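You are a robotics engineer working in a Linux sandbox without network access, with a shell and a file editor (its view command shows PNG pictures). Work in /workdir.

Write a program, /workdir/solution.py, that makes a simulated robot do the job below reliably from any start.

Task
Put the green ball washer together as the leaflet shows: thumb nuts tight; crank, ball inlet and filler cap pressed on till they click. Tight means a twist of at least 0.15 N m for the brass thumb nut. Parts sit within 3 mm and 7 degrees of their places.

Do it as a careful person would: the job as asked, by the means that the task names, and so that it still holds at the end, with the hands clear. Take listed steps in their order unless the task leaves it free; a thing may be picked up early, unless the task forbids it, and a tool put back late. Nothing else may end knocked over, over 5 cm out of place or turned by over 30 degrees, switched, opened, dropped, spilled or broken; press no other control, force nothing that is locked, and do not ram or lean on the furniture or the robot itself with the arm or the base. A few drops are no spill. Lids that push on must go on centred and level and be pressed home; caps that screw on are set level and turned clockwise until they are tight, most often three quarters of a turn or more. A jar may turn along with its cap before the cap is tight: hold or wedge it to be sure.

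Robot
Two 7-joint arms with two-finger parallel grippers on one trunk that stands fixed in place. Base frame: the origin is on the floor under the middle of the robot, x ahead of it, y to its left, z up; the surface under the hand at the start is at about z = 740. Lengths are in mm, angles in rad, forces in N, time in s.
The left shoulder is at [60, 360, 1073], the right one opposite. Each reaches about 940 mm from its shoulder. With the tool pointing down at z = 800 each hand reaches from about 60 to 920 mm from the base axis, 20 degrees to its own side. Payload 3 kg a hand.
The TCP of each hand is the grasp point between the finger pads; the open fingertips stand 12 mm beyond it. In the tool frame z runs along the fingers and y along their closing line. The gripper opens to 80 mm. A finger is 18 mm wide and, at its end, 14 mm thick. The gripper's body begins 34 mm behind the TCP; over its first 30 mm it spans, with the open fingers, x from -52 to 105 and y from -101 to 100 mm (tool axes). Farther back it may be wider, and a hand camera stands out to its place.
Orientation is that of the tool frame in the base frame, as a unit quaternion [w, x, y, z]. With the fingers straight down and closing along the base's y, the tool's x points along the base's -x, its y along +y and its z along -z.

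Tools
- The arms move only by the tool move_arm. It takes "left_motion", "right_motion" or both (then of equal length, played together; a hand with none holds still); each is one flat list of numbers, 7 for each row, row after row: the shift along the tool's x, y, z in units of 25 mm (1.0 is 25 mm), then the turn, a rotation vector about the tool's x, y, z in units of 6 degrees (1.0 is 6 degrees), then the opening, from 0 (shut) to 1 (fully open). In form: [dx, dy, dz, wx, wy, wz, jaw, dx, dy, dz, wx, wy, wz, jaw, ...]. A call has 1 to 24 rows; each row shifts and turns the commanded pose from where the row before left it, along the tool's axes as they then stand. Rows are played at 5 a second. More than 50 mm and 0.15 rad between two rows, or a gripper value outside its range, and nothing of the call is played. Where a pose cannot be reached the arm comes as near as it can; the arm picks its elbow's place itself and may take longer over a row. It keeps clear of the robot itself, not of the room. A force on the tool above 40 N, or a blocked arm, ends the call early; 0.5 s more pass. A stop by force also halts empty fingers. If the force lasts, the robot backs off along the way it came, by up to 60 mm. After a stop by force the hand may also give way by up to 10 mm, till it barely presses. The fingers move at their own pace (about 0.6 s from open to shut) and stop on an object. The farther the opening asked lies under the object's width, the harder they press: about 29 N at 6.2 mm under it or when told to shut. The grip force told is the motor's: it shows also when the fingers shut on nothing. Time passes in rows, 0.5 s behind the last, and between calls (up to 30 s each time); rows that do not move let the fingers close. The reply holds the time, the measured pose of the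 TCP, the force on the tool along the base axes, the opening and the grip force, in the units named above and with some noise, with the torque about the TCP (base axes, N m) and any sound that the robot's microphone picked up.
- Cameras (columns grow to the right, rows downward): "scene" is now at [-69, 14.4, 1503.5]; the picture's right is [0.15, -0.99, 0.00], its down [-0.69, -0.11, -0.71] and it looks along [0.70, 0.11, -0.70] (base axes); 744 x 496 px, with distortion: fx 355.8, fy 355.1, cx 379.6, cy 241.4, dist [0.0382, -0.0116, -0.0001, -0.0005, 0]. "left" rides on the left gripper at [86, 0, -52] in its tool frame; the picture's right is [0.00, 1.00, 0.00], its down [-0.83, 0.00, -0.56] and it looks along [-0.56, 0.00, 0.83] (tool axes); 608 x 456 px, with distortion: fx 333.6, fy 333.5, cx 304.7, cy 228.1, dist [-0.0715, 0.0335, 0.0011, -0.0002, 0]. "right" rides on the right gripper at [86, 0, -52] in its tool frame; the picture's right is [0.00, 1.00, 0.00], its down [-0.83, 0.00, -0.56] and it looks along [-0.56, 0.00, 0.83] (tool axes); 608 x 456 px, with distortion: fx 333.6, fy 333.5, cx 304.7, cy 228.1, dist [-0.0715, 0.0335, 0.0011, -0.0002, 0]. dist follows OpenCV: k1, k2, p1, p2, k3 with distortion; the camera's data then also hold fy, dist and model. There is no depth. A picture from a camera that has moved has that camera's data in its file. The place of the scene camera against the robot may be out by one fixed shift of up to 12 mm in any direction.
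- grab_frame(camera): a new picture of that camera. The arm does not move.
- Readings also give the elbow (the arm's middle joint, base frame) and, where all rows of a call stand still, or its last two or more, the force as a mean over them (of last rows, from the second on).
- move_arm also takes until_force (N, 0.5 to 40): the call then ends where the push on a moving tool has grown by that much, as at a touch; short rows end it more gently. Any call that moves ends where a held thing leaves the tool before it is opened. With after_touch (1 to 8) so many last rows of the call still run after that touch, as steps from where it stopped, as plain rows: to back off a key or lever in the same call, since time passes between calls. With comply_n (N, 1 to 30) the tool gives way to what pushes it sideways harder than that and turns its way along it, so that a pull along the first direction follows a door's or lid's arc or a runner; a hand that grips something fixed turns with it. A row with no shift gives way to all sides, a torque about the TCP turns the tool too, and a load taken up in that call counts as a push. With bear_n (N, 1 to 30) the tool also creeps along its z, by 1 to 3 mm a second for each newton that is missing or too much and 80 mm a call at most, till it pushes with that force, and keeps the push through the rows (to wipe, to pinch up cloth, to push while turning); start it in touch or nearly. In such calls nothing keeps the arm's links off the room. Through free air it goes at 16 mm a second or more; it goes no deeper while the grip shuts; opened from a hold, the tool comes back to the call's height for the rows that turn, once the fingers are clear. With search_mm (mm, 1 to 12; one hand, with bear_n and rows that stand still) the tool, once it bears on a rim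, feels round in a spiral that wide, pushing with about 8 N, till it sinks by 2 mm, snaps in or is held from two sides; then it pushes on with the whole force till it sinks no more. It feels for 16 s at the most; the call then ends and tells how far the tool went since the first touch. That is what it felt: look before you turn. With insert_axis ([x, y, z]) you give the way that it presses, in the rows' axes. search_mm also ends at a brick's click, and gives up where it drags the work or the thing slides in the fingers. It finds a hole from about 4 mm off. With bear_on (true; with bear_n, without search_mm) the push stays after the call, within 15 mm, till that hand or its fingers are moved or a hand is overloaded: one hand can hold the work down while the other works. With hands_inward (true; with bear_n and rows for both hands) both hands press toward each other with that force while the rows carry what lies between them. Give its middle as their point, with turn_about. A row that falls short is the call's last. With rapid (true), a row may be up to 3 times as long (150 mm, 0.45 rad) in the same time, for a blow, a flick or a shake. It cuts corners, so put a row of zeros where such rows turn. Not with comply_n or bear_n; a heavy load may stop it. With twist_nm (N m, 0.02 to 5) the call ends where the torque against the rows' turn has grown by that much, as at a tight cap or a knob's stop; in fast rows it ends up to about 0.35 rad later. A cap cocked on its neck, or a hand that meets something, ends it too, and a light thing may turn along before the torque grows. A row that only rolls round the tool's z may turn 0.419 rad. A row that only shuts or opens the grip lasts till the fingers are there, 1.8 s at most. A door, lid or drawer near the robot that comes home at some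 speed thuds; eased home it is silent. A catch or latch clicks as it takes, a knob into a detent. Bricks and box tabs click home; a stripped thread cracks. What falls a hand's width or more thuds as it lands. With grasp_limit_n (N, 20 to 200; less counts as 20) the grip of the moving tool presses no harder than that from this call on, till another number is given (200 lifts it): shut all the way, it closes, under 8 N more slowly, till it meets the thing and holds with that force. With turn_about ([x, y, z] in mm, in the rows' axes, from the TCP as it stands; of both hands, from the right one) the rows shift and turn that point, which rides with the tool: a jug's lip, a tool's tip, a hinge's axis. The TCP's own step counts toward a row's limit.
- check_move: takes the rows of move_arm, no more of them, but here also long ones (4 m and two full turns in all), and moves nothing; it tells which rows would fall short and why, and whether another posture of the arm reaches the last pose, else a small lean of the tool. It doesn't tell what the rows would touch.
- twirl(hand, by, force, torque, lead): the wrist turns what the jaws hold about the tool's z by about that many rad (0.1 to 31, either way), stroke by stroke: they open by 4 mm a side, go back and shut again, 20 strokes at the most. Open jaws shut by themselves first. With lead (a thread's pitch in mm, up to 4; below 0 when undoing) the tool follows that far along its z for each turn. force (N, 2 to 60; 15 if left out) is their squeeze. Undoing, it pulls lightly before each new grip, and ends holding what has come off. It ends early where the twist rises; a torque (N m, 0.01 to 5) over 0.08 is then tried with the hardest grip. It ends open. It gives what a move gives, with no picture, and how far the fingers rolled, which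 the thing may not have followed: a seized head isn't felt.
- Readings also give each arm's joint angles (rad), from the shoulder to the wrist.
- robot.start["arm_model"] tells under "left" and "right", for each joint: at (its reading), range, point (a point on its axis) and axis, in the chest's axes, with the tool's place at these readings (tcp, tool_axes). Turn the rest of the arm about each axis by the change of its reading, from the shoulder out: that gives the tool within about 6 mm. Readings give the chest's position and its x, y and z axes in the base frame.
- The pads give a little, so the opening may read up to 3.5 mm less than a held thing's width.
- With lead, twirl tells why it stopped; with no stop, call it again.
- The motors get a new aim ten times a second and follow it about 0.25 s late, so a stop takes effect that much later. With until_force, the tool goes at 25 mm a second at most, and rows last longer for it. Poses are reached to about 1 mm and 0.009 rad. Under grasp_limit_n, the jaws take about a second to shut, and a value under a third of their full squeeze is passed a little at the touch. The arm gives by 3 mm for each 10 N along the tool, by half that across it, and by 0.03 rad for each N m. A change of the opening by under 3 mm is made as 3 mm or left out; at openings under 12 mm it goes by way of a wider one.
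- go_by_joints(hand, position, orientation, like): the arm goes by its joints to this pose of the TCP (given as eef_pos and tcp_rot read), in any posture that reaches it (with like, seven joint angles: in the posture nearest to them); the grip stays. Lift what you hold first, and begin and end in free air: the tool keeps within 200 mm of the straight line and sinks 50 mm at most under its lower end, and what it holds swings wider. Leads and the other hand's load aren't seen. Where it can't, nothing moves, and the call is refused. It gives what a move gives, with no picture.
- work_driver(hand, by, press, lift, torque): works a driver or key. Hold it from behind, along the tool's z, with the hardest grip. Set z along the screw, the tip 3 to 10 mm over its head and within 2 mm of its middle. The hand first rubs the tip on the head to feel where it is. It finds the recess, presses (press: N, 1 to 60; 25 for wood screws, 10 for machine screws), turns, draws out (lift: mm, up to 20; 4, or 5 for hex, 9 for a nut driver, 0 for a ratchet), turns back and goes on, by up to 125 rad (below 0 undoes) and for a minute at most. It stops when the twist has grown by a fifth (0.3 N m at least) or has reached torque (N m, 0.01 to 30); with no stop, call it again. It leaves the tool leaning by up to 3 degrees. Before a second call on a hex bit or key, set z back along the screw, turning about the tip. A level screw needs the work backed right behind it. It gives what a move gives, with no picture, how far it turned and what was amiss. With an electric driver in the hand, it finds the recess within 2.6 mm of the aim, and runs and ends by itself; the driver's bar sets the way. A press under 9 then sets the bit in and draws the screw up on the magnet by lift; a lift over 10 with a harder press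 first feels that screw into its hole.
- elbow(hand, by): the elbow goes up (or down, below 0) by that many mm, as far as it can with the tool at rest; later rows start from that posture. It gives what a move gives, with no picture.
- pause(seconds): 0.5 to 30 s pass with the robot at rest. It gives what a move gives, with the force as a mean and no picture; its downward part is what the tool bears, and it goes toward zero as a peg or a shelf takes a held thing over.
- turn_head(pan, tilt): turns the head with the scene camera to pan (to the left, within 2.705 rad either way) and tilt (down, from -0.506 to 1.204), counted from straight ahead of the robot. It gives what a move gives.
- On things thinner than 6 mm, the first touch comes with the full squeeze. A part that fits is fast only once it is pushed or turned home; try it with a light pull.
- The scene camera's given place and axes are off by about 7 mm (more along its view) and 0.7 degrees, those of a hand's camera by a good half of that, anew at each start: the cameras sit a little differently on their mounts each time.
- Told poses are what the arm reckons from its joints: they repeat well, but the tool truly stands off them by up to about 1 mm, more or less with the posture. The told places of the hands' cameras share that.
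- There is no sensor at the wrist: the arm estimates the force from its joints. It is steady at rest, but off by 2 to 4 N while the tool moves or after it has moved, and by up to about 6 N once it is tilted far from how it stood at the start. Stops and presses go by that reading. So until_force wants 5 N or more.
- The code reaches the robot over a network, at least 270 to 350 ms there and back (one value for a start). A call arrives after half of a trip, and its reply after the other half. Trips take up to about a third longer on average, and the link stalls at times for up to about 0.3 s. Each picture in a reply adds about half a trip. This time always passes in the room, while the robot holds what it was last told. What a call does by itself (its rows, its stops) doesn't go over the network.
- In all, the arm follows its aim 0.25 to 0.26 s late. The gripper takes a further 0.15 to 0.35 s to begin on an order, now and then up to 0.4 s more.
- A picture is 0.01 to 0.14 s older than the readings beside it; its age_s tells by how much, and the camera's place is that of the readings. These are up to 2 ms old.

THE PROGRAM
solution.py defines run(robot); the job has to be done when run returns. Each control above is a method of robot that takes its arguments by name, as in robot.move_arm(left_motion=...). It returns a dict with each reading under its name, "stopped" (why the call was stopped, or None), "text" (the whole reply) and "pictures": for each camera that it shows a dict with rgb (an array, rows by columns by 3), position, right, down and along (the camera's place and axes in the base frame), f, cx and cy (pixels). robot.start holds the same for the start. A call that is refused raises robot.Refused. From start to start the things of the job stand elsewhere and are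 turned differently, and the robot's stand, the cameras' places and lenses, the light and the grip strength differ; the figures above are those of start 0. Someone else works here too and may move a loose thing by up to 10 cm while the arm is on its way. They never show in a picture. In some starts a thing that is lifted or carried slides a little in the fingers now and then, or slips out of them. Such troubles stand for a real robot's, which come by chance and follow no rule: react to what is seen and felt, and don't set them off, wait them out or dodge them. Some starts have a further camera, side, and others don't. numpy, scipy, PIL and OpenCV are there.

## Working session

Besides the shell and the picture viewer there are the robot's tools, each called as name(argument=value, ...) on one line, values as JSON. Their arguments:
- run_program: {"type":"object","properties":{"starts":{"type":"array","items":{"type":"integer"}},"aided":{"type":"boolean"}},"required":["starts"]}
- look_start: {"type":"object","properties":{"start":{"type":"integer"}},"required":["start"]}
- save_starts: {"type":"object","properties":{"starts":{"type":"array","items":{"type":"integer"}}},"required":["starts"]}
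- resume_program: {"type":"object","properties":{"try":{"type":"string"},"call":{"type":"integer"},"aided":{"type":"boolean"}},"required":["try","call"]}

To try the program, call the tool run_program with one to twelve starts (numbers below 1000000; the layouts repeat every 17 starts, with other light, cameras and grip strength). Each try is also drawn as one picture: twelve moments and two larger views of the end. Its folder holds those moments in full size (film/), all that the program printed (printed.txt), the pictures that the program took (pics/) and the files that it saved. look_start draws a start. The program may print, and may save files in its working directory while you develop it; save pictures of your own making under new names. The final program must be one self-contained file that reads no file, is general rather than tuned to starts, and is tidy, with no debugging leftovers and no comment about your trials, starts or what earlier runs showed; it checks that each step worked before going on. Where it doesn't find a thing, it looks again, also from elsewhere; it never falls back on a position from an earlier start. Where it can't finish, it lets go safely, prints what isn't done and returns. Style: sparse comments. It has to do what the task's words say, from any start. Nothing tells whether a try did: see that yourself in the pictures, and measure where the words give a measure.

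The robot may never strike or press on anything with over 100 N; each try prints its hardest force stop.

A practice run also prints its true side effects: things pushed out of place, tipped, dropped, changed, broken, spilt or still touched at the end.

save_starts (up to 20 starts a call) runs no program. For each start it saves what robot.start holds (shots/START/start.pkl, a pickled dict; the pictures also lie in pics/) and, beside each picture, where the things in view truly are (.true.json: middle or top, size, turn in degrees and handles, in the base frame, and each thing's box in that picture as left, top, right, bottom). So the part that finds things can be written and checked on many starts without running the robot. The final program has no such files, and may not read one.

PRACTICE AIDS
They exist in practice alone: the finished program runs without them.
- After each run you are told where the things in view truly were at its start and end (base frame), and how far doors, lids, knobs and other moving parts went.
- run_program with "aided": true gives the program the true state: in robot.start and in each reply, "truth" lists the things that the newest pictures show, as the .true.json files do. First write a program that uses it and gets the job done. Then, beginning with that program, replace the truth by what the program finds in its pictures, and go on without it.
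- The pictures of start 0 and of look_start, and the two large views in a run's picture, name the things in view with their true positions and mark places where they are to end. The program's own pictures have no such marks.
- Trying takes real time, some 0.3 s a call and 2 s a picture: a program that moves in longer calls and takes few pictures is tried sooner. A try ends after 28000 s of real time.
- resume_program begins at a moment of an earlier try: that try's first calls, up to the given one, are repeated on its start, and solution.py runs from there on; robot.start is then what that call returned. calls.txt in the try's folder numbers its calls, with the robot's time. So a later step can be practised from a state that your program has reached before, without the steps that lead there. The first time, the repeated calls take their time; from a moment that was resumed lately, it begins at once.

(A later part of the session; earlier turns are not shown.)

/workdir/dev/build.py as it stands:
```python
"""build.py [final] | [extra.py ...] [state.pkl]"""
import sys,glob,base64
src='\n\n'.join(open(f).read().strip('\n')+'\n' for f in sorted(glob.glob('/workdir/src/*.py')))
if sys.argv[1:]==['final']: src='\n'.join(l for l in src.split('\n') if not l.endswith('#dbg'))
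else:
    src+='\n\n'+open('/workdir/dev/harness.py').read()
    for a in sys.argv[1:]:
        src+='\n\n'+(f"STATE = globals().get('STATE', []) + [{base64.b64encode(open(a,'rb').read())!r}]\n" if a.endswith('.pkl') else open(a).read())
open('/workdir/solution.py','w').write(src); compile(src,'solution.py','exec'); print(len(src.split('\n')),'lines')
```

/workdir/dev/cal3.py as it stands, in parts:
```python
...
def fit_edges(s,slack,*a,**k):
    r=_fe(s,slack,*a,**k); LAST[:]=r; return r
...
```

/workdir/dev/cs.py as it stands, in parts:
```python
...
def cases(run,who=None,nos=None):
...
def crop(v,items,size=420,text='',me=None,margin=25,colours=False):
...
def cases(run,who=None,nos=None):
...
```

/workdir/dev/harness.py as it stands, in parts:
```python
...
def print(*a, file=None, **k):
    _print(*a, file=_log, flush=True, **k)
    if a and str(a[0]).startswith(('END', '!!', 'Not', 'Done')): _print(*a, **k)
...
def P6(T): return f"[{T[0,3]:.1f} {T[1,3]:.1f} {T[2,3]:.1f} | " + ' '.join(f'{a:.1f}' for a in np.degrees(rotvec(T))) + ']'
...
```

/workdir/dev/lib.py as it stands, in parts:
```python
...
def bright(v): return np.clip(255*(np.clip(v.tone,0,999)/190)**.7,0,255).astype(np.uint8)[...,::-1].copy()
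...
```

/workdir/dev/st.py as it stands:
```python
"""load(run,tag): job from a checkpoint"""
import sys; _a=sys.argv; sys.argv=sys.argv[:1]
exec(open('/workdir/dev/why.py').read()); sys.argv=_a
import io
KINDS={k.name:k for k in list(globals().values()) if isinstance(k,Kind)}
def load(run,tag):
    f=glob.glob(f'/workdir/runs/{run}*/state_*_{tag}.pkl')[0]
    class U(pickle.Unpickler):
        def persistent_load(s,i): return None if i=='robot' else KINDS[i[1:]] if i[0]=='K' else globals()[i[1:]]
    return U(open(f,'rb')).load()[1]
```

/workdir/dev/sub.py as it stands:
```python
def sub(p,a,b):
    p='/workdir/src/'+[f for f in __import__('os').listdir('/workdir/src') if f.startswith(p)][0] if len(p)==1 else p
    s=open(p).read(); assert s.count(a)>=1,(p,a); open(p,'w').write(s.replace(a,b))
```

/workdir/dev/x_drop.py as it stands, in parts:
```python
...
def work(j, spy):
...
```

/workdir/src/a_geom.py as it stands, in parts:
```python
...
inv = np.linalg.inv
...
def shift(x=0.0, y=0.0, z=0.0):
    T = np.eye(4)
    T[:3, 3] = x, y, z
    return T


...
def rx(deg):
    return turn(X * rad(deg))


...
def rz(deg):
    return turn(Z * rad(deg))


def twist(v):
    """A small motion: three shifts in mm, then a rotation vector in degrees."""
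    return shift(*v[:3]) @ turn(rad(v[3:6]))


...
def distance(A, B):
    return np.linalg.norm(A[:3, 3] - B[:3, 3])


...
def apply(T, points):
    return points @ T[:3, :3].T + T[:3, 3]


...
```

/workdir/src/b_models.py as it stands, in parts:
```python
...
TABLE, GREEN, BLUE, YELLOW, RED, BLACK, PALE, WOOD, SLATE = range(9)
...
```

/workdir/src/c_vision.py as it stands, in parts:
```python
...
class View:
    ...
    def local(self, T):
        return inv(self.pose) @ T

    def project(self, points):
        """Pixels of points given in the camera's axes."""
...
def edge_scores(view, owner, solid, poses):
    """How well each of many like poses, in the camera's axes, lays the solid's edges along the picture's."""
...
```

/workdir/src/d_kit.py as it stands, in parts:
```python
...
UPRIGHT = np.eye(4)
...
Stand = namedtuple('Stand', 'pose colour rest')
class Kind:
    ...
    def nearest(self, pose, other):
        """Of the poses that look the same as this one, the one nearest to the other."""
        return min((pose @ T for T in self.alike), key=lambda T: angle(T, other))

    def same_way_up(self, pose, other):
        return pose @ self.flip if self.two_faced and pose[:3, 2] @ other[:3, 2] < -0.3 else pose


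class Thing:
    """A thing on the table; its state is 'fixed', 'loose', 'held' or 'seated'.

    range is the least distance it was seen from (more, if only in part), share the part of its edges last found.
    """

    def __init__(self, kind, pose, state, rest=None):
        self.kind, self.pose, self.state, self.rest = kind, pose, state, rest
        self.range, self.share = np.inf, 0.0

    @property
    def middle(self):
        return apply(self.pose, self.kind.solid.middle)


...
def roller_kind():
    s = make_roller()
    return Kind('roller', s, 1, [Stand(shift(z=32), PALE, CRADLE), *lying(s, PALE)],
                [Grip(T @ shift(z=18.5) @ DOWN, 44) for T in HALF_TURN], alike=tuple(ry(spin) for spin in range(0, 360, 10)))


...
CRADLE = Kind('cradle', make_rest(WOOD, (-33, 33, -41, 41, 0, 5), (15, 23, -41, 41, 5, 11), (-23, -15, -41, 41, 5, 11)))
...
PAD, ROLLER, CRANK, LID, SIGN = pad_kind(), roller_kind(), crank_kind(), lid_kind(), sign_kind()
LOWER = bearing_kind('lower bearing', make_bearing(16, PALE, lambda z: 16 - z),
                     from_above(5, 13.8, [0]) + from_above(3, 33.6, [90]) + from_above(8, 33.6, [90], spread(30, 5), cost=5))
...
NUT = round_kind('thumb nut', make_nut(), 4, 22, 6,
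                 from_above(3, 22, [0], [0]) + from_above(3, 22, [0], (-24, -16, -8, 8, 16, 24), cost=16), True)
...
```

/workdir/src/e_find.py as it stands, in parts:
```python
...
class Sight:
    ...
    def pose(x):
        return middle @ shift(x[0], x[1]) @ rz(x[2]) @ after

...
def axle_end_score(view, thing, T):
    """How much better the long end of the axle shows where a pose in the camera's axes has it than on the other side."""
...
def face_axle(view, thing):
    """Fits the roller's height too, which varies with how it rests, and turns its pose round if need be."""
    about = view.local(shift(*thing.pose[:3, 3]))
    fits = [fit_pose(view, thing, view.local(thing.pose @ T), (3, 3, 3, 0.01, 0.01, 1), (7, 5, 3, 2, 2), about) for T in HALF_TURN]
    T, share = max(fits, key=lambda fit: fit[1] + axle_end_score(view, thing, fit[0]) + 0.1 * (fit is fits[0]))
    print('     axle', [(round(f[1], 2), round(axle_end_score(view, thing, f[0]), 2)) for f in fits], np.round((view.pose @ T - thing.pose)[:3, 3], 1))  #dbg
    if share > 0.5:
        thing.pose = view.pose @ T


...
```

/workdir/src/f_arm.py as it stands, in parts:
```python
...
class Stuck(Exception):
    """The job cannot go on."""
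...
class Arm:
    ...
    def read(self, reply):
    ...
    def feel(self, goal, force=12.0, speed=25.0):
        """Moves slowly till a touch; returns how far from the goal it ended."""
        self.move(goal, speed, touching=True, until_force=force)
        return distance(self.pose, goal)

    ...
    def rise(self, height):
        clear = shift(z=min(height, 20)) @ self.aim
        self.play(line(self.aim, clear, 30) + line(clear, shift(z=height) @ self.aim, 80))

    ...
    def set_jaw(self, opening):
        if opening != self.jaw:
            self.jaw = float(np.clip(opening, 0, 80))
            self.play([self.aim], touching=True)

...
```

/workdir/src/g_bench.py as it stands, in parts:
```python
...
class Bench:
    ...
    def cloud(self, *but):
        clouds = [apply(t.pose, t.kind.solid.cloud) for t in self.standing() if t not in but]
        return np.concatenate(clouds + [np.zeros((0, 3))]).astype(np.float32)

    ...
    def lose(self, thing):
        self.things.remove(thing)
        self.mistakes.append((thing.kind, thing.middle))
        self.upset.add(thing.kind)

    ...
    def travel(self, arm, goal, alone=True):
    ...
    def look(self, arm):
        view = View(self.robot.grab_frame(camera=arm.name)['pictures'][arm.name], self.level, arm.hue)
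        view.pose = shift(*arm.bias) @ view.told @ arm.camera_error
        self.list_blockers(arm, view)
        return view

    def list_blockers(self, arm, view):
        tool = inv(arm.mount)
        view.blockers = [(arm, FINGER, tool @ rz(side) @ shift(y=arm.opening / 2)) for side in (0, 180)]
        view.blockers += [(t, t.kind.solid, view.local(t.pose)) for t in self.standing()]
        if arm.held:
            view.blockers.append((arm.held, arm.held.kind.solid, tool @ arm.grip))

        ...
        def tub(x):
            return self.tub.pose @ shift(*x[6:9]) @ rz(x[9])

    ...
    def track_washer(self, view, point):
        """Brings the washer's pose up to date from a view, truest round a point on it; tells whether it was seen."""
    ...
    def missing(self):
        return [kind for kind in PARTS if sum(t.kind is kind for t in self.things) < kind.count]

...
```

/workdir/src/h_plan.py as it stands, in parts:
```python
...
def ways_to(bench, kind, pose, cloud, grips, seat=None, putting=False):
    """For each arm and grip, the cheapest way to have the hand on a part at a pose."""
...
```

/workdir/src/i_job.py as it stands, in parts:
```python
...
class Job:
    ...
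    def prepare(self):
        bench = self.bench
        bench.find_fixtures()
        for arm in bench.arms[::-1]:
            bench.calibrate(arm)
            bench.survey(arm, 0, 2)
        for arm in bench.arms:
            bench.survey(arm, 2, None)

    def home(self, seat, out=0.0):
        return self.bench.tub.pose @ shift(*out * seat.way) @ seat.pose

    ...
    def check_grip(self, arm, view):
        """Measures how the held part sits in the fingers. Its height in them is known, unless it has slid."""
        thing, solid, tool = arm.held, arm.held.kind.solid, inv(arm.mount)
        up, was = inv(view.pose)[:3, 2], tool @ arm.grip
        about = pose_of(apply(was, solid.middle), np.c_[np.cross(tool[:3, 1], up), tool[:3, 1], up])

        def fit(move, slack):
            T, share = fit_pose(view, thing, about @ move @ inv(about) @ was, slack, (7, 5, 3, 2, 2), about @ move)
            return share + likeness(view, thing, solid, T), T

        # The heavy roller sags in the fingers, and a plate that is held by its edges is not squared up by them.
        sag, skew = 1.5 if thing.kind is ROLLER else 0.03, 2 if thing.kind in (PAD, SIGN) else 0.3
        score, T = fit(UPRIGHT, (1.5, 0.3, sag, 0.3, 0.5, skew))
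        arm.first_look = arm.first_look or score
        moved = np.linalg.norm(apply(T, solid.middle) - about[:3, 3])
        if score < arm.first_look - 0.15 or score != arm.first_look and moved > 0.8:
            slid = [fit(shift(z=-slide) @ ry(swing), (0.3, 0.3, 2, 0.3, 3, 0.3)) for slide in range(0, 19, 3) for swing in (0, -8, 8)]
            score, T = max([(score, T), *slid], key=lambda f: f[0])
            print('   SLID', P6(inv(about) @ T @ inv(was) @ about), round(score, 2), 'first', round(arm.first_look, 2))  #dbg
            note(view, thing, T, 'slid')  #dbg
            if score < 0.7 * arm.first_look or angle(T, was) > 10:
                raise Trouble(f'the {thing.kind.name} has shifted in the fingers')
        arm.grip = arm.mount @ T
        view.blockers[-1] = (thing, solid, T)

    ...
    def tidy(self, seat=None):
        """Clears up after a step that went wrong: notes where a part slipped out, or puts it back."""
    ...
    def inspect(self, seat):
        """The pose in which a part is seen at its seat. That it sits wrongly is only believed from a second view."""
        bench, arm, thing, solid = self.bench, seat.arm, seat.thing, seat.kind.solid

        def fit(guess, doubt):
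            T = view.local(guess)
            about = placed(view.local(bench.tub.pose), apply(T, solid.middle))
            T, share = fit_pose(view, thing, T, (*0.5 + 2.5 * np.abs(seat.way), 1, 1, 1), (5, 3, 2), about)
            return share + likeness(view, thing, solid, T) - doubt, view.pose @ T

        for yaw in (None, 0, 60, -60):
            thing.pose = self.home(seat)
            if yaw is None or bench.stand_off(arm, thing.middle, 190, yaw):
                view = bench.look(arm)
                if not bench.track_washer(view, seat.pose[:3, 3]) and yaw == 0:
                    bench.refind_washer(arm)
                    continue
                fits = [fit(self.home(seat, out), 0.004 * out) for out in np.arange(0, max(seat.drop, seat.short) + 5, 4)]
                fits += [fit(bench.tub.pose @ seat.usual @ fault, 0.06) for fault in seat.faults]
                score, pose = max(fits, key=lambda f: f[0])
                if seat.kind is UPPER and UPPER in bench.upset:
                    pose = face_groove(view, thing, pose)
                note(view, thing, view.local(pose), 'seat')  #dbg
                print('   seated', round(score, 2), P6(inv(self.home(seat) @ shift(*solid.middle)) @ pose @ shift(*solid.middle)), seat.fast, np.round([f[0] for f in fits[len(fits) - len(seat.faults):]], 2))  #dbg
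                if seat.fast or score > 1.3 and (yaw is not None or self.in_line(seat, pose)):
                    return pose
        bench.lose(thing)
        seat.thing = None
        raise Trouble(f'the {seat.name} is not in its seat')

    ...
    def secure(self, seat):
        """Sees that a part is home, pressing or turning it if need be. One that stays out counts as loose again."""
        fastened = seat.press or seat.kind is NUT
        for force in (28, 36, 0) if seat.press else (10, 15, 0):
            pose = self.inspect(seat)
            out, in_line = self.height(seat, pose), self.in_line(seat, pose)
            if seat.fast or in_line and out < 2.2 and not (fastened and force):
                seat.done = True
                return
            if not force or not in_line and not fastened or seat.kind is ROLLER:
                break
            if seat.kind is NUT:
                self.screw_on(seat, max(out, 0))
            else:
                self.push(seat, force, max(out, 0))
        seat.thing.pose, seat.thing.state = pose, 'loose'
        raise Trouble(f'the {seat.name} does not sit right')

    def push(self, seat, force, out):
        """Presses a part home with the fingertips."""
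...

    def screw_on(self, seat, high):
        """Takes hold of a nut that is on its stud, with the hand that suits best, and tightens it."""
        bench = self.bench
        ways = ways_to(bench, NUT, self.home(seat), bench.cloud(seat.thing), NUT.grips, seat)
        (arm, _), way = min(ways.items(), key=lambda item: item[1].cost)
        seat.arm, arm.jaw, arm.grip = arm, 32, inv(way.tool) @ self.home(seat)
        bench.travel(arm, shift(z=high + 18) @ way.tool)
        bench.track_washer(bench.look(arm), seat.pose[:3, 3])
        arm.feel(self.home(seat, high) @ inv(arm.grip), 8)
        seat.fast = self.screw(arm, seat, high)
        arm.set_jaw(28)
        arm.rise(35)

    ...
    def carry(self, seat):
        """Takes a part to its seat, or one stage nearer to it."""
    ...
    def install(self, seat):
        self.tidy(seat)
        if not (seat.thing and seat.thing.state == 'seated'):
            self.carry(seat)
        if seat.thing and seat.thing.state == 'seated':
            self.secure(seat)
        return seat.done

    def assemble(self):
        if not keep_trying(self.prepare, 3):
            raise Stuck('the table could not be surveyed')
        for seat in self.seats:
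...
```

```bash
cd /workdir; export OMP_NUM_THREADS=1 OPENBLAS_NUM_THREADS=1; cat > /tmp/p2.py <<'E'
exec(open('/workdir/dev/sub.py').read())
sub('d','Stand(shift(z=32), PALE, CRADLE)','Stand(shift(z=31.4), PALE, CRADLE)')
sub('e',"key=lambda fit: fit[1] + axle_end_score(view, thing, fit[0]) + 0.1 * (fit is fits[0]))","key=lambda fit: fit[1] + axle_end_score(view, thing, fit[0]) + 0.05 * (fit is fits[0]))")
sub('g','''        self.things.remove(thing)
        self.mistakes.append((thing.kind, thing.middle))
        self.upset.add(thing.kind)''','''        thing.state = 'lost'
        self.things.remove(thing)
        self.mistakes.append((thing.kind, thing.middle))
        self.upset.add(thing.kind)''')
sub('d',"its state is 'fixed', 'loose', 'held' or 'seated'.","its state is 'fixed', 'loose', 'held', 'seated' or 'lost'.")
sub('i','''        score, T = fit(UPRIGHT, (1.5, 0.3, sag, 0.3, 0.5, skew))
''','''        score, T = fit(UPRIGHT, (1.5, 0.3, sag, 0.3, 0.5, skew))
        for ahead in () if arm.first_look or score > 1.5 else (-3, 3, -6, 6):
            other = fit(shift(ahead), (1.5, 0.3, sag, 0.3, 0.5, skew))
            if other[0] > score + 0.1:
                print('   AHEAD', ahead, round(score, 2), round(other[0], 2), P6(inv(about) @ other[1] @ inv(was) @ about))  #dbg
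                score, T = other
''')
sub('i','''        for yaw in (None, 0, 60, -60):
            thing.pose = self.home(seat)''','''        faint = []
        for yaw in (None, 0, 60, -60):
            thing.pose = self.home(seat)''')
sub('i','''                    return pose
        bench.lose(thing)
        seat.thing = None
''','''                    return pose
                if seat.kind is ROLLER and score > 1.1:
                    faint.append((score, pose))
        if faint:
            return max(faint, key=lambda f: f[0])[1]
        bench.lose(thing)
''')
sub('i','''            if not force or not in_line and not fastened or seat.kind is ROLLER:
                break
            if seat.kind is NUT:
                self.screw_on(seat, max(out, 0))
            else:
                self.push(seat, force, max(out, 0))
''','''            if force and seat.kind is ROLLER and pose[:3, 1] @ self.home(seat)[:3, 1] > 0:
                self.centre(seat, pose)
            elif force and seat.kind is NUT:
                self.screw_on(seat, max(out, 0))
            elif force and (in_line or fastened):
                self.push(seat, force, max(out, 0))
            else:
                break
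''')
sub('i','''    def screw_on(self, seat, high):''','''    def best_way(self, seat):
        """The arm that gets at a part in its seat most easily, and its way to do so."""
        ways = ways_to(self.bench, seat.kind, self.home(seat), self.bench.cloud(seat.thing), seat.kind.grips, seat)
        (arm, _), way = min(ways.items(), key=lambda item: item[1].cost)
        return arm, way

    def centre(self, seat, pose):
        """Slides the roller along its axle, so that a collar that rides on a bearing drops in beside it."""
        arm, way = self.best_way(seat)
        aside = (inv(way.pose) @ pose)[1, 3]
        step = -aside - 1.3 * np.sign(aside + 30 * pose[2, 1])
        tool = ROLLER.nearest(pose, way.pose) @ inv(way.pose) @ way.tool
        seat.arm, arm.jaw = arm, 51
        self.bench.travel(arm, shift(z=40) @ tool)
        if arm.feel(tool, 8) < 3:
            arm.set_jaw(0)
            arm.feel(shift(*step * way.pose[:3, 1]) @ arm.aim, 8, 10)
            print('   CENTRED', round(aside, 1), round(step, 1), (arm.pose - way.tool)[:3, 3])  #dbg
            arm.set_jaw(50)
        arm.rise(60)

    def screw_on(self, seat, high):''')
sub('i','''        bench = self.bench
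        ways = ways_to(bench, NUT, self.home(seat), bench.cloud(seat.thing), NUT.grips, seat)
        (arm, _), way = min(ways.items(), key=lambda item: item[1].cost)
        seat.arm, arm.jaw''','''        bench = self.bench
        arm, way = self.best_way(seat)
        seat.arm, arm.jaw''')
sub('i','''        self.tidy(seat)
        if not (seat.thing and seat.thing.state == 'seated'):
            self.carry(seat)
''','''        self.tidy(seat)
        thing = seat.thing
        # A part that sat wrongly and was then missed from above is looked for in its seat again.
        if thing and thing.state == 'loose' and seat.kind in self.bench.missing() and thing not in self.bench.things:
            if distance(thing.pose, self.home(seat)) < 30:
                thing.state = 'seated'
                self.bench.things.append(thing)
        if not (thing and thing.state == 'seated'):
            self.carry(seat)
''')
sub('i','''        bench = self.bench
        if seat.kind in bench.missing() and seat.searches < 2:''','''        bench = self.bench
        if seat.tries >= 10:
            raise Stuck(f'the {seat.name} does not go home')
        if seat.kind in bench.missing() and seat.searches < 2:''')
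E
python3 /tmp/p2.py; python3 dev/build.py; cat > /tmp/v1.py <<'E'
exec(open('/workdir/dev/cs.py').read())
import contextlib,io as _io
n=0
for run in sys.argv[1:]:
  for st,no,who,job,arm,seat in cases(run,['fetch']):
    b=job.bench
    if not arm.held or arm.first_look: continue
    v=b.look(arm); n+=1
    o=_io.StringIO()
    k=arm.held.kind.name
    with contextlib.redirect_stdout(o):
        try: job.check_grip(arm,v)
        except Trouble as e: print('AHEAD trouble',e)
    L=[l for l in o.getvalue().split('\n') if 'AHEAD' in l]
    if L: print(st,no,k,L)
print(n)
E
python3 /tmp/v1.py 039 033 > /tmp/o1.txt 2>&1 & python3 /tmp/v1.py 038 034 > /tmp/o2.txt 2>&1; wait; cat /tmp/o1.txt /tmp/o2.txt | cut -c1-220
```

```text
2558 lines
159 166 roller ['   AHEAD -3 1.13 1.47 [-4 -0 -0|0 0 0]']
159 357 crank ['   AHEAD -6 1.24 1.38 [-3 -0 0|0 -0 -0]']
167 135 roller ['   AHEAD 3 1.29 1.82 [4 -0 -2|0 -0 -0]']
275
213 40 lid ['   AHEAD -3 1.19 1.42 [-2 -0 -0|-0 0 -0]']
213 54 lid ['   AHEAD -3 1.22 1.37 [-1 0 -0|0 0 0]']
133 191 crank ['   AHEAD 3 1.49 1.6 [0 0 -0|0 0 0]']
151 242 thumb nut ['   AHEAD -3 1.34 1.45 [-1 0 -0|-0 0 -0]']
151 295 thumb nut ['   AHEAD -3 1.38 1.54 [-1 -0 -0|-0 0 -0]']
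287
```

```bash
cd /workdir; cat dev/build.py dev/c2s.py; sed -n 1,200p dev/harness.py | grep -n "def run" -A45
```

```text
"""build.py [final] | [extra.py ...] [state.pkl]"""
import sys,glob,base64
src='\n\n'.join(open(f).read().strip('\n')+'\n' for f in sorted(glob.glob('/workdir/src/*.py')))
if sys.argv[1:]==['final']: src='\n'.join(l for l in src.split('\n') if not l.endswith('#dbg'))
else:
    src+='\n\n'+open('/workdir/dev/harness.py').read()
    for a in sys.argv[1:]:
        src+='\n\n'+(f"STATE = globals().get('STATE', []) + [{base64.b64encode(open(a,'rb').read())!r}]\n" if a.endswith('.pkl') else open(a).read())
open('/workdir/solution.py','w').write(src); compile(src,'solution.py','exec'); print(len(src.split('\n')),'lines')
"""c2s.py RUN NO : state file from the case of picture NO (resume at call NO-1)"""
import pickle,sys,glob,io
RUN_,no=sys.argv[1],int(sys.argv[2])
exec(open('/workdir/dev/cs.py').read())
class Fk: pass
for st,n,who,job,arm,seat in cases(RUN_,None,[no]):
    class Pk(pickle.Pickler):
        def persistent_id(s,o):
            if isinstance(o,Kind): return 'K'+o.name
            if type(o).__name__=='Fake': return 'robot'
            if isinstance(o,type) and globals().get(o.__name__) is o and o.__name__!='Rotation': return 'C'+o.__name__
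    job.bench.shunned.clear()
    Pk(open(f'/tmp/st_{st}_{no-1}.pkl','wb')).dump((no-1,job)); print(f'/tmp/st_{st}_{no-1}.pkl',who)
110:def run(robot):
111-    global T0; T0 = time.time(); spy = Spy(robot); t0 = time.time(); c0 = time.process_time()
112-    try:
113-        if 'STATE' in globals():
114-            now = robot.start if 'left_eef_pos' in robot.start else None
115-            gap = lambda d: sum(np.linalg.norm(a.pose[:3, 3] - now[a.name + '_eef_pos']) for a in restore(base64.b64decode(d), spy).bench.arms)
116-            obj = restore(base64.b64decode(min(STATE, key=gap) if now else STATE[0]), spy)
117-            for arm in obj.bench.arms:
118-                was = arm.pose
119-                if 'left_eef_pos' in robot.start: arm.read(robot.start)
120-                else: arm.read(robot.pause(seconds=0.5)); spy.n += 1
121-                assert distance(was, arm.pose) < 3, f'replay drifted {arm.name} {distance(was, arm.pose):.0f}'
122-            obj.seats = [a if a.done else b for a, b in zip(obj.seats, leaflet_order())]
123-            resumed(obj, spy)
124-        else:
125-            main(spy)
126-    except (Exception, Overtime):
127-        print('!!', traceback.format_exc()[-900:])
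128-    L = open('log.txt').readlines()
129-    _print('TROUBLES', [l.strip()[9:-1] for l in L if l.startswith('Trouble')], {k: n for k in ('STOPOVER', 'SHOVE', "DRAG", "ROUGH", 'SEARCHED', 'PUSHED', 'SLID', 'LOST') for n in [sum(k in l for l in L)] if n})
130-    pickle.dump((PICS, FITS), open('fits.pkl', 'wb')); pickle.dump(CASES, open('cases.pkl', 'wb'))
131-    print(f'END calls {spy.n} robot time {spy.t:.0f} real {time.time() - t0:.0f} cpu {time.process_time() - c0:.0f}')
132-SEATS = globals().get('SEATS', (0, 99))
133-def extra(j): pass
134-def work(j, spy):
135-    try:
136-      for i, s in enumerate(j.seats[:SEATS[1]]):
137-        if not s.done:
138-            print('=====', s.name); j.bench.shunned.clear()
139-            if not keep_trying(lambda: j.install(s), 24): break
140-            keep_trying(j.put_washer_back, 2)
141-            checkpoint(j, spy, f's{i}')
142-      extra(j)
143-    except Stuck as e: print('!! Stuck', e)
144-    keep_trying(j.withdraw, 3)
145-    print('Not fitted', [s.name for s in j.seats if not s.done], 'unsure', [s.name for s in j.seats if s.done and (s.press or s.kind is NUT) and not s.fast])
146-def main(spy):
147-    j = Job(spy); JOB[:] = [j]
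148-    if keep_trying(j.prepare, 3): checkpoint(j, spy, 'survey'); work(j, spy)
149-def resumed(j, spy): JOB[:] = [j]; work(j, spy)
```

```bash
cd /workdir; export OMP_NUM_THREADS=1 OPENBLAS_NUM_THREADS=1; python3 dev/c2s.py 039_start163 171; cat > /tmp/x_r.py <<'E'
SEATS=(0,5)
def resumed(j, spy):
    JOB[:] = [j]; s=j.seats[4]
    s.thing=[t for t in j.bench.things if t.kind is ROLLER][0]; s.arm=j.bench.arms[1]; s.pose=inv(j.bench.tub.pose)@s.thing.pose; s.tries=1
    work(j, spy)
E
python3 dev/build.py /tmp/x_r.py /tmp/st_163_170.pkl
```

```text
/tmp/st_163_170.pkl inspect
2568 lines
```

resume_program(try="039_start163", call=170)

```text
start 163: the program ran to its end; ended at 464 s after 8 calls; force stops 0; side effects: none; picture: runs/040_start163/film.png
truly, at the start (base frame, mm): blue brush pad middle [869.0, 178.0, 770.0], turned -109.0 degrees; white lower bearing middle [713.0, -72.0, 748.0], turned -99.0 degrees; black upper bearing middle [717.0, -235.0, 756.0], turned -98.0 degrees; blue brush pad middle [797.0, 330.0, 770.0], turned -70.0 degrees; white lower bearing middle [722.0, -184.0, 748.0], turned -118.0 degrees; black upper bearing middle [805.0, -315.0, 756.0], turned -92.0 degrees; cream brush roller middle [823.0, -200.0, 772.0], turned -35.0 degrees; green washer lid middle [624.0, 246.0, 752.0], turned -89.0 degrees; white flag sign middle [801.0, 419.0, 780.0], turned -65.0 degrees; red-handled crank middle [635.0, -118.0, 750.0], turned -13.0 degrees; brass thumb nut middle [533.0, -165.0, 746.0], turned -80.0 degrees; brass thumb nut middle [601.0, -292.0, 746.0], turned -76.0 degrees; brass thumb nut middle [667.0, -224.0, 746.0], turned -68.0 degrees; brass thumb nut middle [581.0, -226.0, 746.0], turned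 -72.0 degrees; yellow ball inlet middle [629.0, 391.0, 755.0], turned -69.0 degrees; blue filler cap middle [711.0, 358.0, 750.0], turned -79.0 degrees
truly, at the end (base frame, mm): blue brush pad middle [644.0, 50.0, 809.0], turned 90.0 degrees; black upper bearing middle [717.0, -235.0, 756.0], turned -98.0 degrees; blue brush pad middle [795.0, 50.0, 809.0], turned -90.0 degrees; white lower bearing middle [720.0, -3.0, 801.0], turned -90.0 degrees; black upper bearing middle [805.0, -315.0, 756.0], turned -92.0 degrees; cream brush roller middle [725.0, 42.0, 806.0], turned 56.0 degrees; green washer lid middle [624.0, 246.0, 752.0], turned -89.0 degrees; white flag sign middle [801.0, 419.0, 780.0], turned -65.0 degrees; red-handled crank middle [635.0, -118.0, 750.0], turned -13.0 degrees; brass thumb nut middle [533.0, -165.0, 746.0], turned -80.0 degrees; brass thumb nut middle [601.0, -292.0, 746.0], turned -76.0 degrees; brass thumb nut middle [667.0, -224.0, 746.0], turned -68.0 degrees; brass thumb nut middle [581.0, -226.0, 746.0], turned -72.0 degrees; yellow ball inlet middle [629.0, 391.0, 755.0], turned -69.0 degrees; blue filler cap middle [711.0, 358.0, 750.0], turned -79.0 degrees
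Not fitted ['right upper bearing', 'left upper bearing', 'crank', 'lid', 'near right thumb nut', 'near left thumb nut', 'far left thumb nut', 'far right thumb nut', 'filler cap', 'ball inlet', 'sign'] unsure []
TROUBLES [] {}
END calls 178 robot time 464 real 33 cpu 1
```

```bash
cd /workdir; cat runs/040_start163/log.txt | cut -c1-200; ls runs/040_start163/pics; grep -h "roller" runs/039_start16[0-2]/printed.txt | head -3; cat runs/040_start163/calls.txt | tail -12
```

```text
===== roller
  #171 pic right
     washer [-0.26  0.2  -0.01] [0.72]
   seated 1.15 [0.3 -0.3 3.8 | -0.2 0.0 -0.4] False [1.05 1.02 0.9  0.88 0.81 1.1  1.08 1.01 1.  ]
  #172 449s move r n1 [700.4, 38.4, 909.9] F[-2.1, 2.8, 1.4]  o50.1 g0.0 q3 0.4  
  #173 pic right
     washer [-0.19  0.25 -0.05] [0.71]
   seated 1.2 [0.3 -0.1 -0.4 | 0.1 -0.0 0.2] False [1.17 1.03 0.94 0.9  0.89 1.19 1.16 1.1  1.05]
  #174 452s move r n10 [711.6, 23.2, 909.8] F[-2.0, 1.4, 2.9]  o50.1 g0.0 q3 0.6  
  #175 pic right
     washer [ 0.22  0.18 -0.12] [0.72]
   seated 1.16 [0.2 2.0 4.0 | 4.7 0.0 0.2] False [1.07 1.07 1.05 1.01 0.99 1.16 1.09 1.03 1.05]
  #176 458s move r n18 [718.0, 42.0, 912.0] F[-1.7, -0.7, 1.0]  o50.1 g0.1 q3 0.3  
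  #177 pic right
     washer [-0.15 -0.28  0.09] [0.71]
   seated 1.16 [-0.1 19.9 -0.3 | 0.1 0.8 179.9] False [1.16 1.01 1.02 1.02 0.95 1.15 1.11 1.07 0.97]
  #178 464s move r n22 [430.4, -470.2, 1021.2] F[-1.1, 2.4, 0.3]  o50.1 g0.0 q3 0.1  
Not fitted ['right upper bearing', 'left upper bearing', 'crank', 'lid', 'near right thumb nut', 'near left thumb nut', 'far left thumb nut', 'far right thumb nut', 'filler cap', 'ball inlet', 'sign']
END calls 178 robot time 464 real 33 cpu 1
208_right.json
208_right.png
210_right.json
210_right.png
212_right.json
212_right.png
214_right.json
214_right.png
TROUBLES ['there is no room to take the roller', 'the fingers missed the crank'] {'STOPOVER': 2, 'SEARCHED': 1, 'PUSHED': 1, 'SLID': 6, 'LOST': 2}
167 438.7 s move_arm
168 442.0 s move_arm
169 443.8 s move_arm
170 446.5 s move_arm
171 446.9 s grab_frame
172 448.6 s move_arm
173 448.9 s grab_frame
174 452.3 s move_arm
175 452.7 s grab_frame
176 457.8 s move_arm
177 458.2 s grab_frame
178 464.0 s move_arm
```

```bash
cd /workdir; export OMP_NUM_THREADS=1 OPENBLAS_NUM_THREADS=1; python3 dev/build.py; cat > /tmp/v1.py <<'E'
exec(open('/workdir/dev/cs.py').read())
V=[]
for run,nos in (('040_start163',[171,173,175,177]),('039_start163',[175,177,179,181])):
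  for st,no,who,job,arm,seat in cases(run,None,nos):
    b=job.bench
    t=[t for t in b.things if t.kind is ROLLER]
    for x in t: b.things.remove(x)
    v=b.look(arm); b.track_washer(v,0*Z); b.list_blockers(arm,v)
    V.append((v,b.tub.pose.copy(),no))
H=shift(z=67.4)
res=[]
for xl in (-10,-5,0,5,10):
  for zl in (0,5,9):
    for y in (-2,2):
      x0=np.array([xl/2,y,zl/2,np.degrees(zl/105),0,-np.degrees(xl/105)])
      x,sh=fit_edges([(v,None,ROLLER.solid,lambda x,v=v,T=T:v.local(T@H@twist(x0+x))) for v,T,_ in V],(3,3,3,3,.01,3),(5,3,2,2))
      res.append((np.mean(sh),x0+x,sh))
res.sort(key=lambda r:-r[0])
for r in res[:4]: print(round(r[0],2),np.round(r[1],1),np.round(r[2],2))
X=res[0][1]; print('ends',apply(twist(X),np.array([(0,52.5,0),(0,-52.5,0.)])))
ims=[crop(v,[(ROLLER.solid,v.local(T@H@twist(X)))],size=410,margin=10,text=str(no)) for v,T,no in V[:6]]
cv2.imwrite('/workdir/v/a.png',np.vstack([np.hstack(ims[:3]),np.hstack(ims[3:])]))
E
python3 /tmp/v1.py | grep -v "washer\|fit "; grep -n "def make_bearing" -A14 src/b_models.py
```

```text
2558 lines
0.3 [ 0.7  2.1  3.6  4.9 -0.  -1. ] [0.23 0.25 0.3  0.3  0.26 0.47 0.31 0.31]
0.3 [ 2.9  1.4 -0.2  0.9 -0.  -3. ] [0.22 0.28 0.31 0.28 0.34 0.38 0.27 0.33]
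0.3 [ 4.9  1.8 -0.8  0.7  0.  -5. ] [0.26 0.3  0.29 0.35 0.3  0.23 0.35 0.29]
0.3 [ 5.4 -1.6 -1.  -1.1 -0.  -6.2] [0.26 0.35 0.33 0.3  0.31 0.28 0.31 0.23]
ends [[  1.61  54.41   8.07]
 [ -0.15 -50.19  -0.95]]
24:def make_bearing(height, colour, level):
25-    s = Solid(1.5, 0.3)
26-    groove = arc(0, 0, 5.6, 0, 180, 7, closed=True)
27-    for (x0, z0), (x1, z1) in zip(groove, groove[1:]):
28-        s.prism([(x0, level(z0)), (x1, level(z1)), (x1, level(height)), (x0, level(height))], -6.9, 6.9, colour, ALONG_Y)
29-    for a in (1, -1):
30-        s.box(a * 5.6, a * 11.5, -6.9, 6.9, 0, height, colour)
31-        rim = np.array([a * 5.6, 0, level(0)])
32-        s.add_edge(np.eye(4), rim - 6.9 * Y, rim + 6.9 * Y, -a * X, (level(0) - level(1)) * Z, s.bevel, kind=2)
33-        for b in (1, -1):
34-            s.box(a * 11.5, a * 16.8, b * 3.1, b * 6.9, 0, height, colour)
35-    return s.finish()
36-
37-
38-def make_pad():
```

View /workdir/v/a.png

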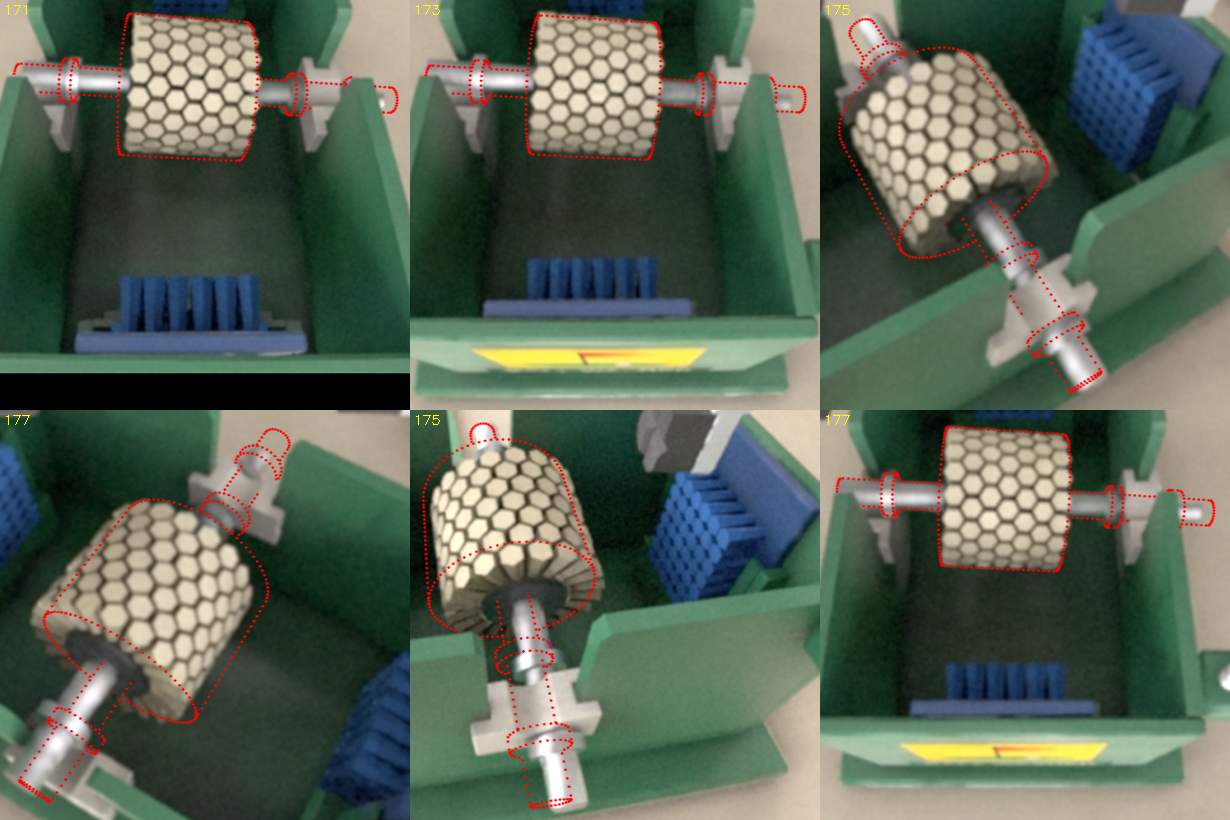

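```bash
cd /workdir; export OMP_NUM_THREADS=1 OPENBLAS_NUM_THREADS=1; cat > /tmp/v1.py <<'E'
exec(open('/workdir/dev/cs.py').read())
ims=[]
for run,nos in (('039_start163',[152,164,179,181]),('040_start163',[171,175,177])):
  for st,no,who,job,arm,seat in cases(run,None,nos):
    b=job.bench
    v=b.look(arm); b.track_washer(v,0*Z); v.blockers=[]
    T=b.tub.pose@shift(-0.4,52.5,52)
    al=v.project(apply(v.local(T),LOWER.solid.corners)); lo,hi=al.min(0)-22,al.max(0)+22; k=410/(hi-lo).max()
    im=cv2.warpAffine(bright(v),np.array([[-k,0,hi[0]*k],[0,-k,hi[1]*k]]),(410,410),flags=cv2.INTER_CUBIC)
    ims.append(cv2.putText(im,f'{run[:3]} {no}',(3,14),0,.5,(0,255,255),1))
ims=ims[:2]+ims[3:]
cv2.imwrite('/workdir/v/a.png',np.vstack([np.hstack(ims[:3]),np.hstack(ims[3:6])]))
E
python3 /tmp/v1.py | grep -v "washer\|fit "
```

```text
(no output)
```

View /workdir/v/a.png

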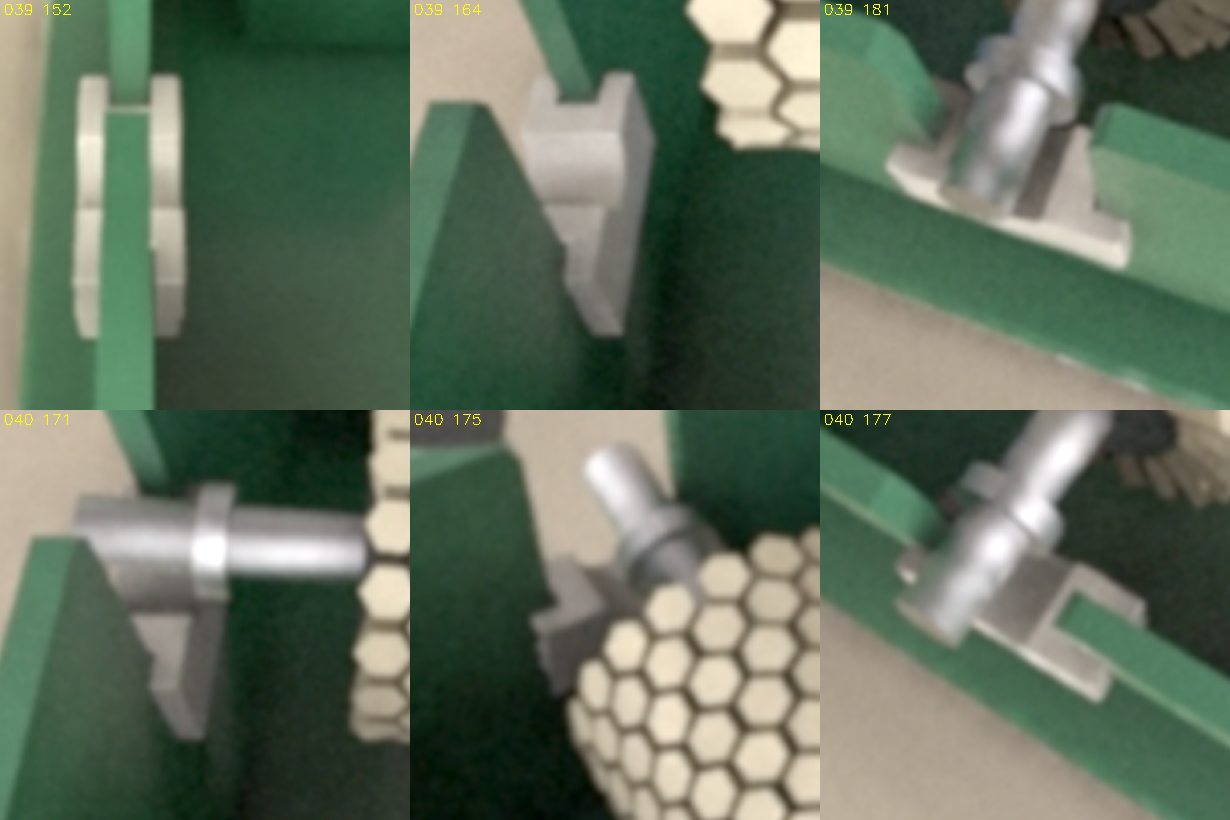

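```bash
cd /workdir; export OMP_NUM_THREADS=1 OPENBLAS_NUM_THREADS=1; cat > /tmp/v1.py <<'E'
exec(open('/workdir/dev/cs.py').read())
V=[]
for run,nos in (('040_start163',[171,173,175,177]),):
  for st,no,who,job,arm,seat in cases(run,None,nos):
    b=job.bench
    t=[t for t in b.things if t.kind is ROLLER]
    for x in t: b.things.remove(x)
    v=b.look(arm); b.track_washer(v,0*Z); b.list_blockers(arm,v)
    V.append((v,b.tub.pose.copy(),no))
H=shift(z=67.4)
def P(xl,zl,xr,zr,y): return shift((xl+xr)/2,y,(zl+zr)/2)@rx(np.degrees((zl-zr)/105))@rz(-np.degrees((xl-xr)/105))
G=list(product(np.arange(-2,13,1.),np.arange(-2,13,1.),np.arange(-2,7,1.),np.arange(-2,5,1.),(0,1.5,3)))
Ps=np.array([P(*g) for g in G])
S=np.array([np.concatenate([edge_scores(v,None,ROLLER.solid,v.local(T@H@np.concatenate([Ps[k:k+3000:2],P(4,4,0,0,1)[None],Ps[k+1:k+3000:2]])))[np.r_[np.ravel(np.c_[np.arange(len(Ps[k:k+3000:2])),np.arange(len(Ps[k:k+3000:2]))+len(Ps[k:k+3000:2])+1])[:len(Ps[k:k+3000])]]] for k in range(0,len(Ps)-len(Ps)%2,3000)]) for v,T,_ in V])
tot=S.mean(0)
for k in np.argsort(-tot)[:5]: print(G[k],round(tot[k],2),np.round(S[:,k],2))
X=Ps[tot.argmax()]
x,sh=fit_edges([(v,None,ROLLER.solid,lambda x,v=v,T=T:v.local(T@H@X@twist(x))) for v,T,_ in V],(3,3,3,3,.01,3),(3,2,2))
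X=X@twist(x); print(np.round(sh,2),'ends',apply(X,np.array([(0,52.5,0),(0,-52.5,0.),(0,-10,0)])))
ims=[crop(v,[(ROLLER.solid,v.local(T@H@X))],size=600,margin=10,text=str(no)) for v,T,no in V[:6]]
cv2.imwrite('/workdir/v/a.png',np.vstack([np.hstack(ims[:2]),np.hstack(ims[2:])]))
E
python3 /tmp/v1.py | grep -v "washer\|fit " | sed 's/np.float64//g'
```

```text
((8.0), (2.0), (1.0), (-2.0), 1.5) 0.25 [0.19 0.23 0.28 0.29]
((7.0), (3.0), (2.0), (-2.0), 1.5) 0.25 [0.18 0.25 0.29 0.28]
((7.0), (3.0), (1.0), (-2.0), 1.5) 0.25 [0.22 0.25 0.24 0.28]
((7.0), (4.0), (1.0), (-2.0), 1.5) 0.24 [0.17 0.29 0.23 0.29]
((8.0), (3.0), (1.0), (-2.0), 1.5) 0.24 [0.14 0.26 0.28 0.29]
[0.21 0.41 0.44 0.46] ends [[  7.76  53.77   3.01]
 [  2.56 -50.83  -4.54]
 [  4.66  -8.5   -1.48]]
```

View /workdir/v/a.png

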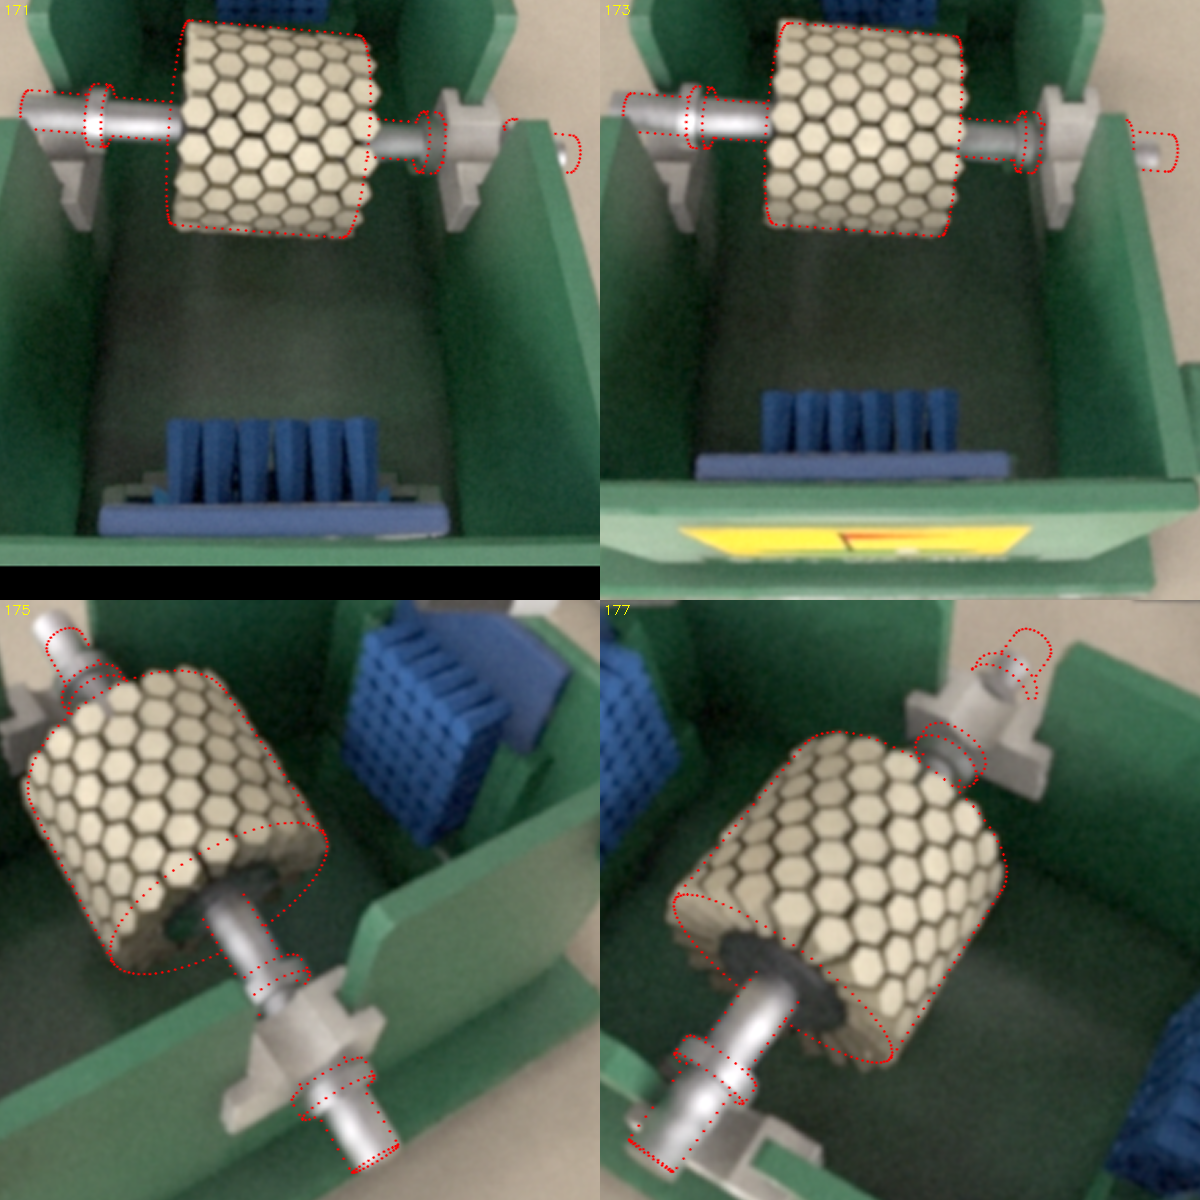

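```bash
cd /workdir; export OMP_NUM_THREADS=1 OPENBLAS_NUM_THREADS=1; cat > /tmp/v1.py <<'E'
exec(open('/workdir/dev/cs.py').read())
ims=[]
def add(run,no,job,arm):
    b=job.bench
    v=b.look(arm); b.track_washer(v,0*Z); v.blockers=[]
    T=b.tub.pose@shift(-0.4,-52.5,56)
    al=v.project(apply(v.local(T),LOWER.solid.corners)); lo,hi=al.min(0)-25,al.max(0)+25; k=400/(hi-lo).max()
    im=cv2.warpAffine(bright(v),np.array([[-k,0,hi[0]*k],[0,-k,hi[1]*k]]),(400,400),flags=cv2.INTER_CUBIC)
    ims.append(cv2.putText(im,f'{run} {no}',(3,14),0,.5,(0,255,255),1))
for run,nos in (('039_start163',[164,171,175]),('040_start163',[175,177])):
  for st,no,who,job,arm,seat in cases(run,None,nos): add(run,no,job,arm)
for run in ('039_start160','039_start161','039_start164','039_start165'):
  for st,no,who,job,arm,seat in cases(run,['inspect']):
    if seat.kind is ROLLER: add(run,no,job,arm); break
cv2.imwrite('/workdir/v/a.png',np.vstack([np.hstack(ims[k:k+3]) for k in (0,3,6)]))
E
python3 /tmp/v1.py | grep -v "washer\|fit "
```

```text
(no output)
```

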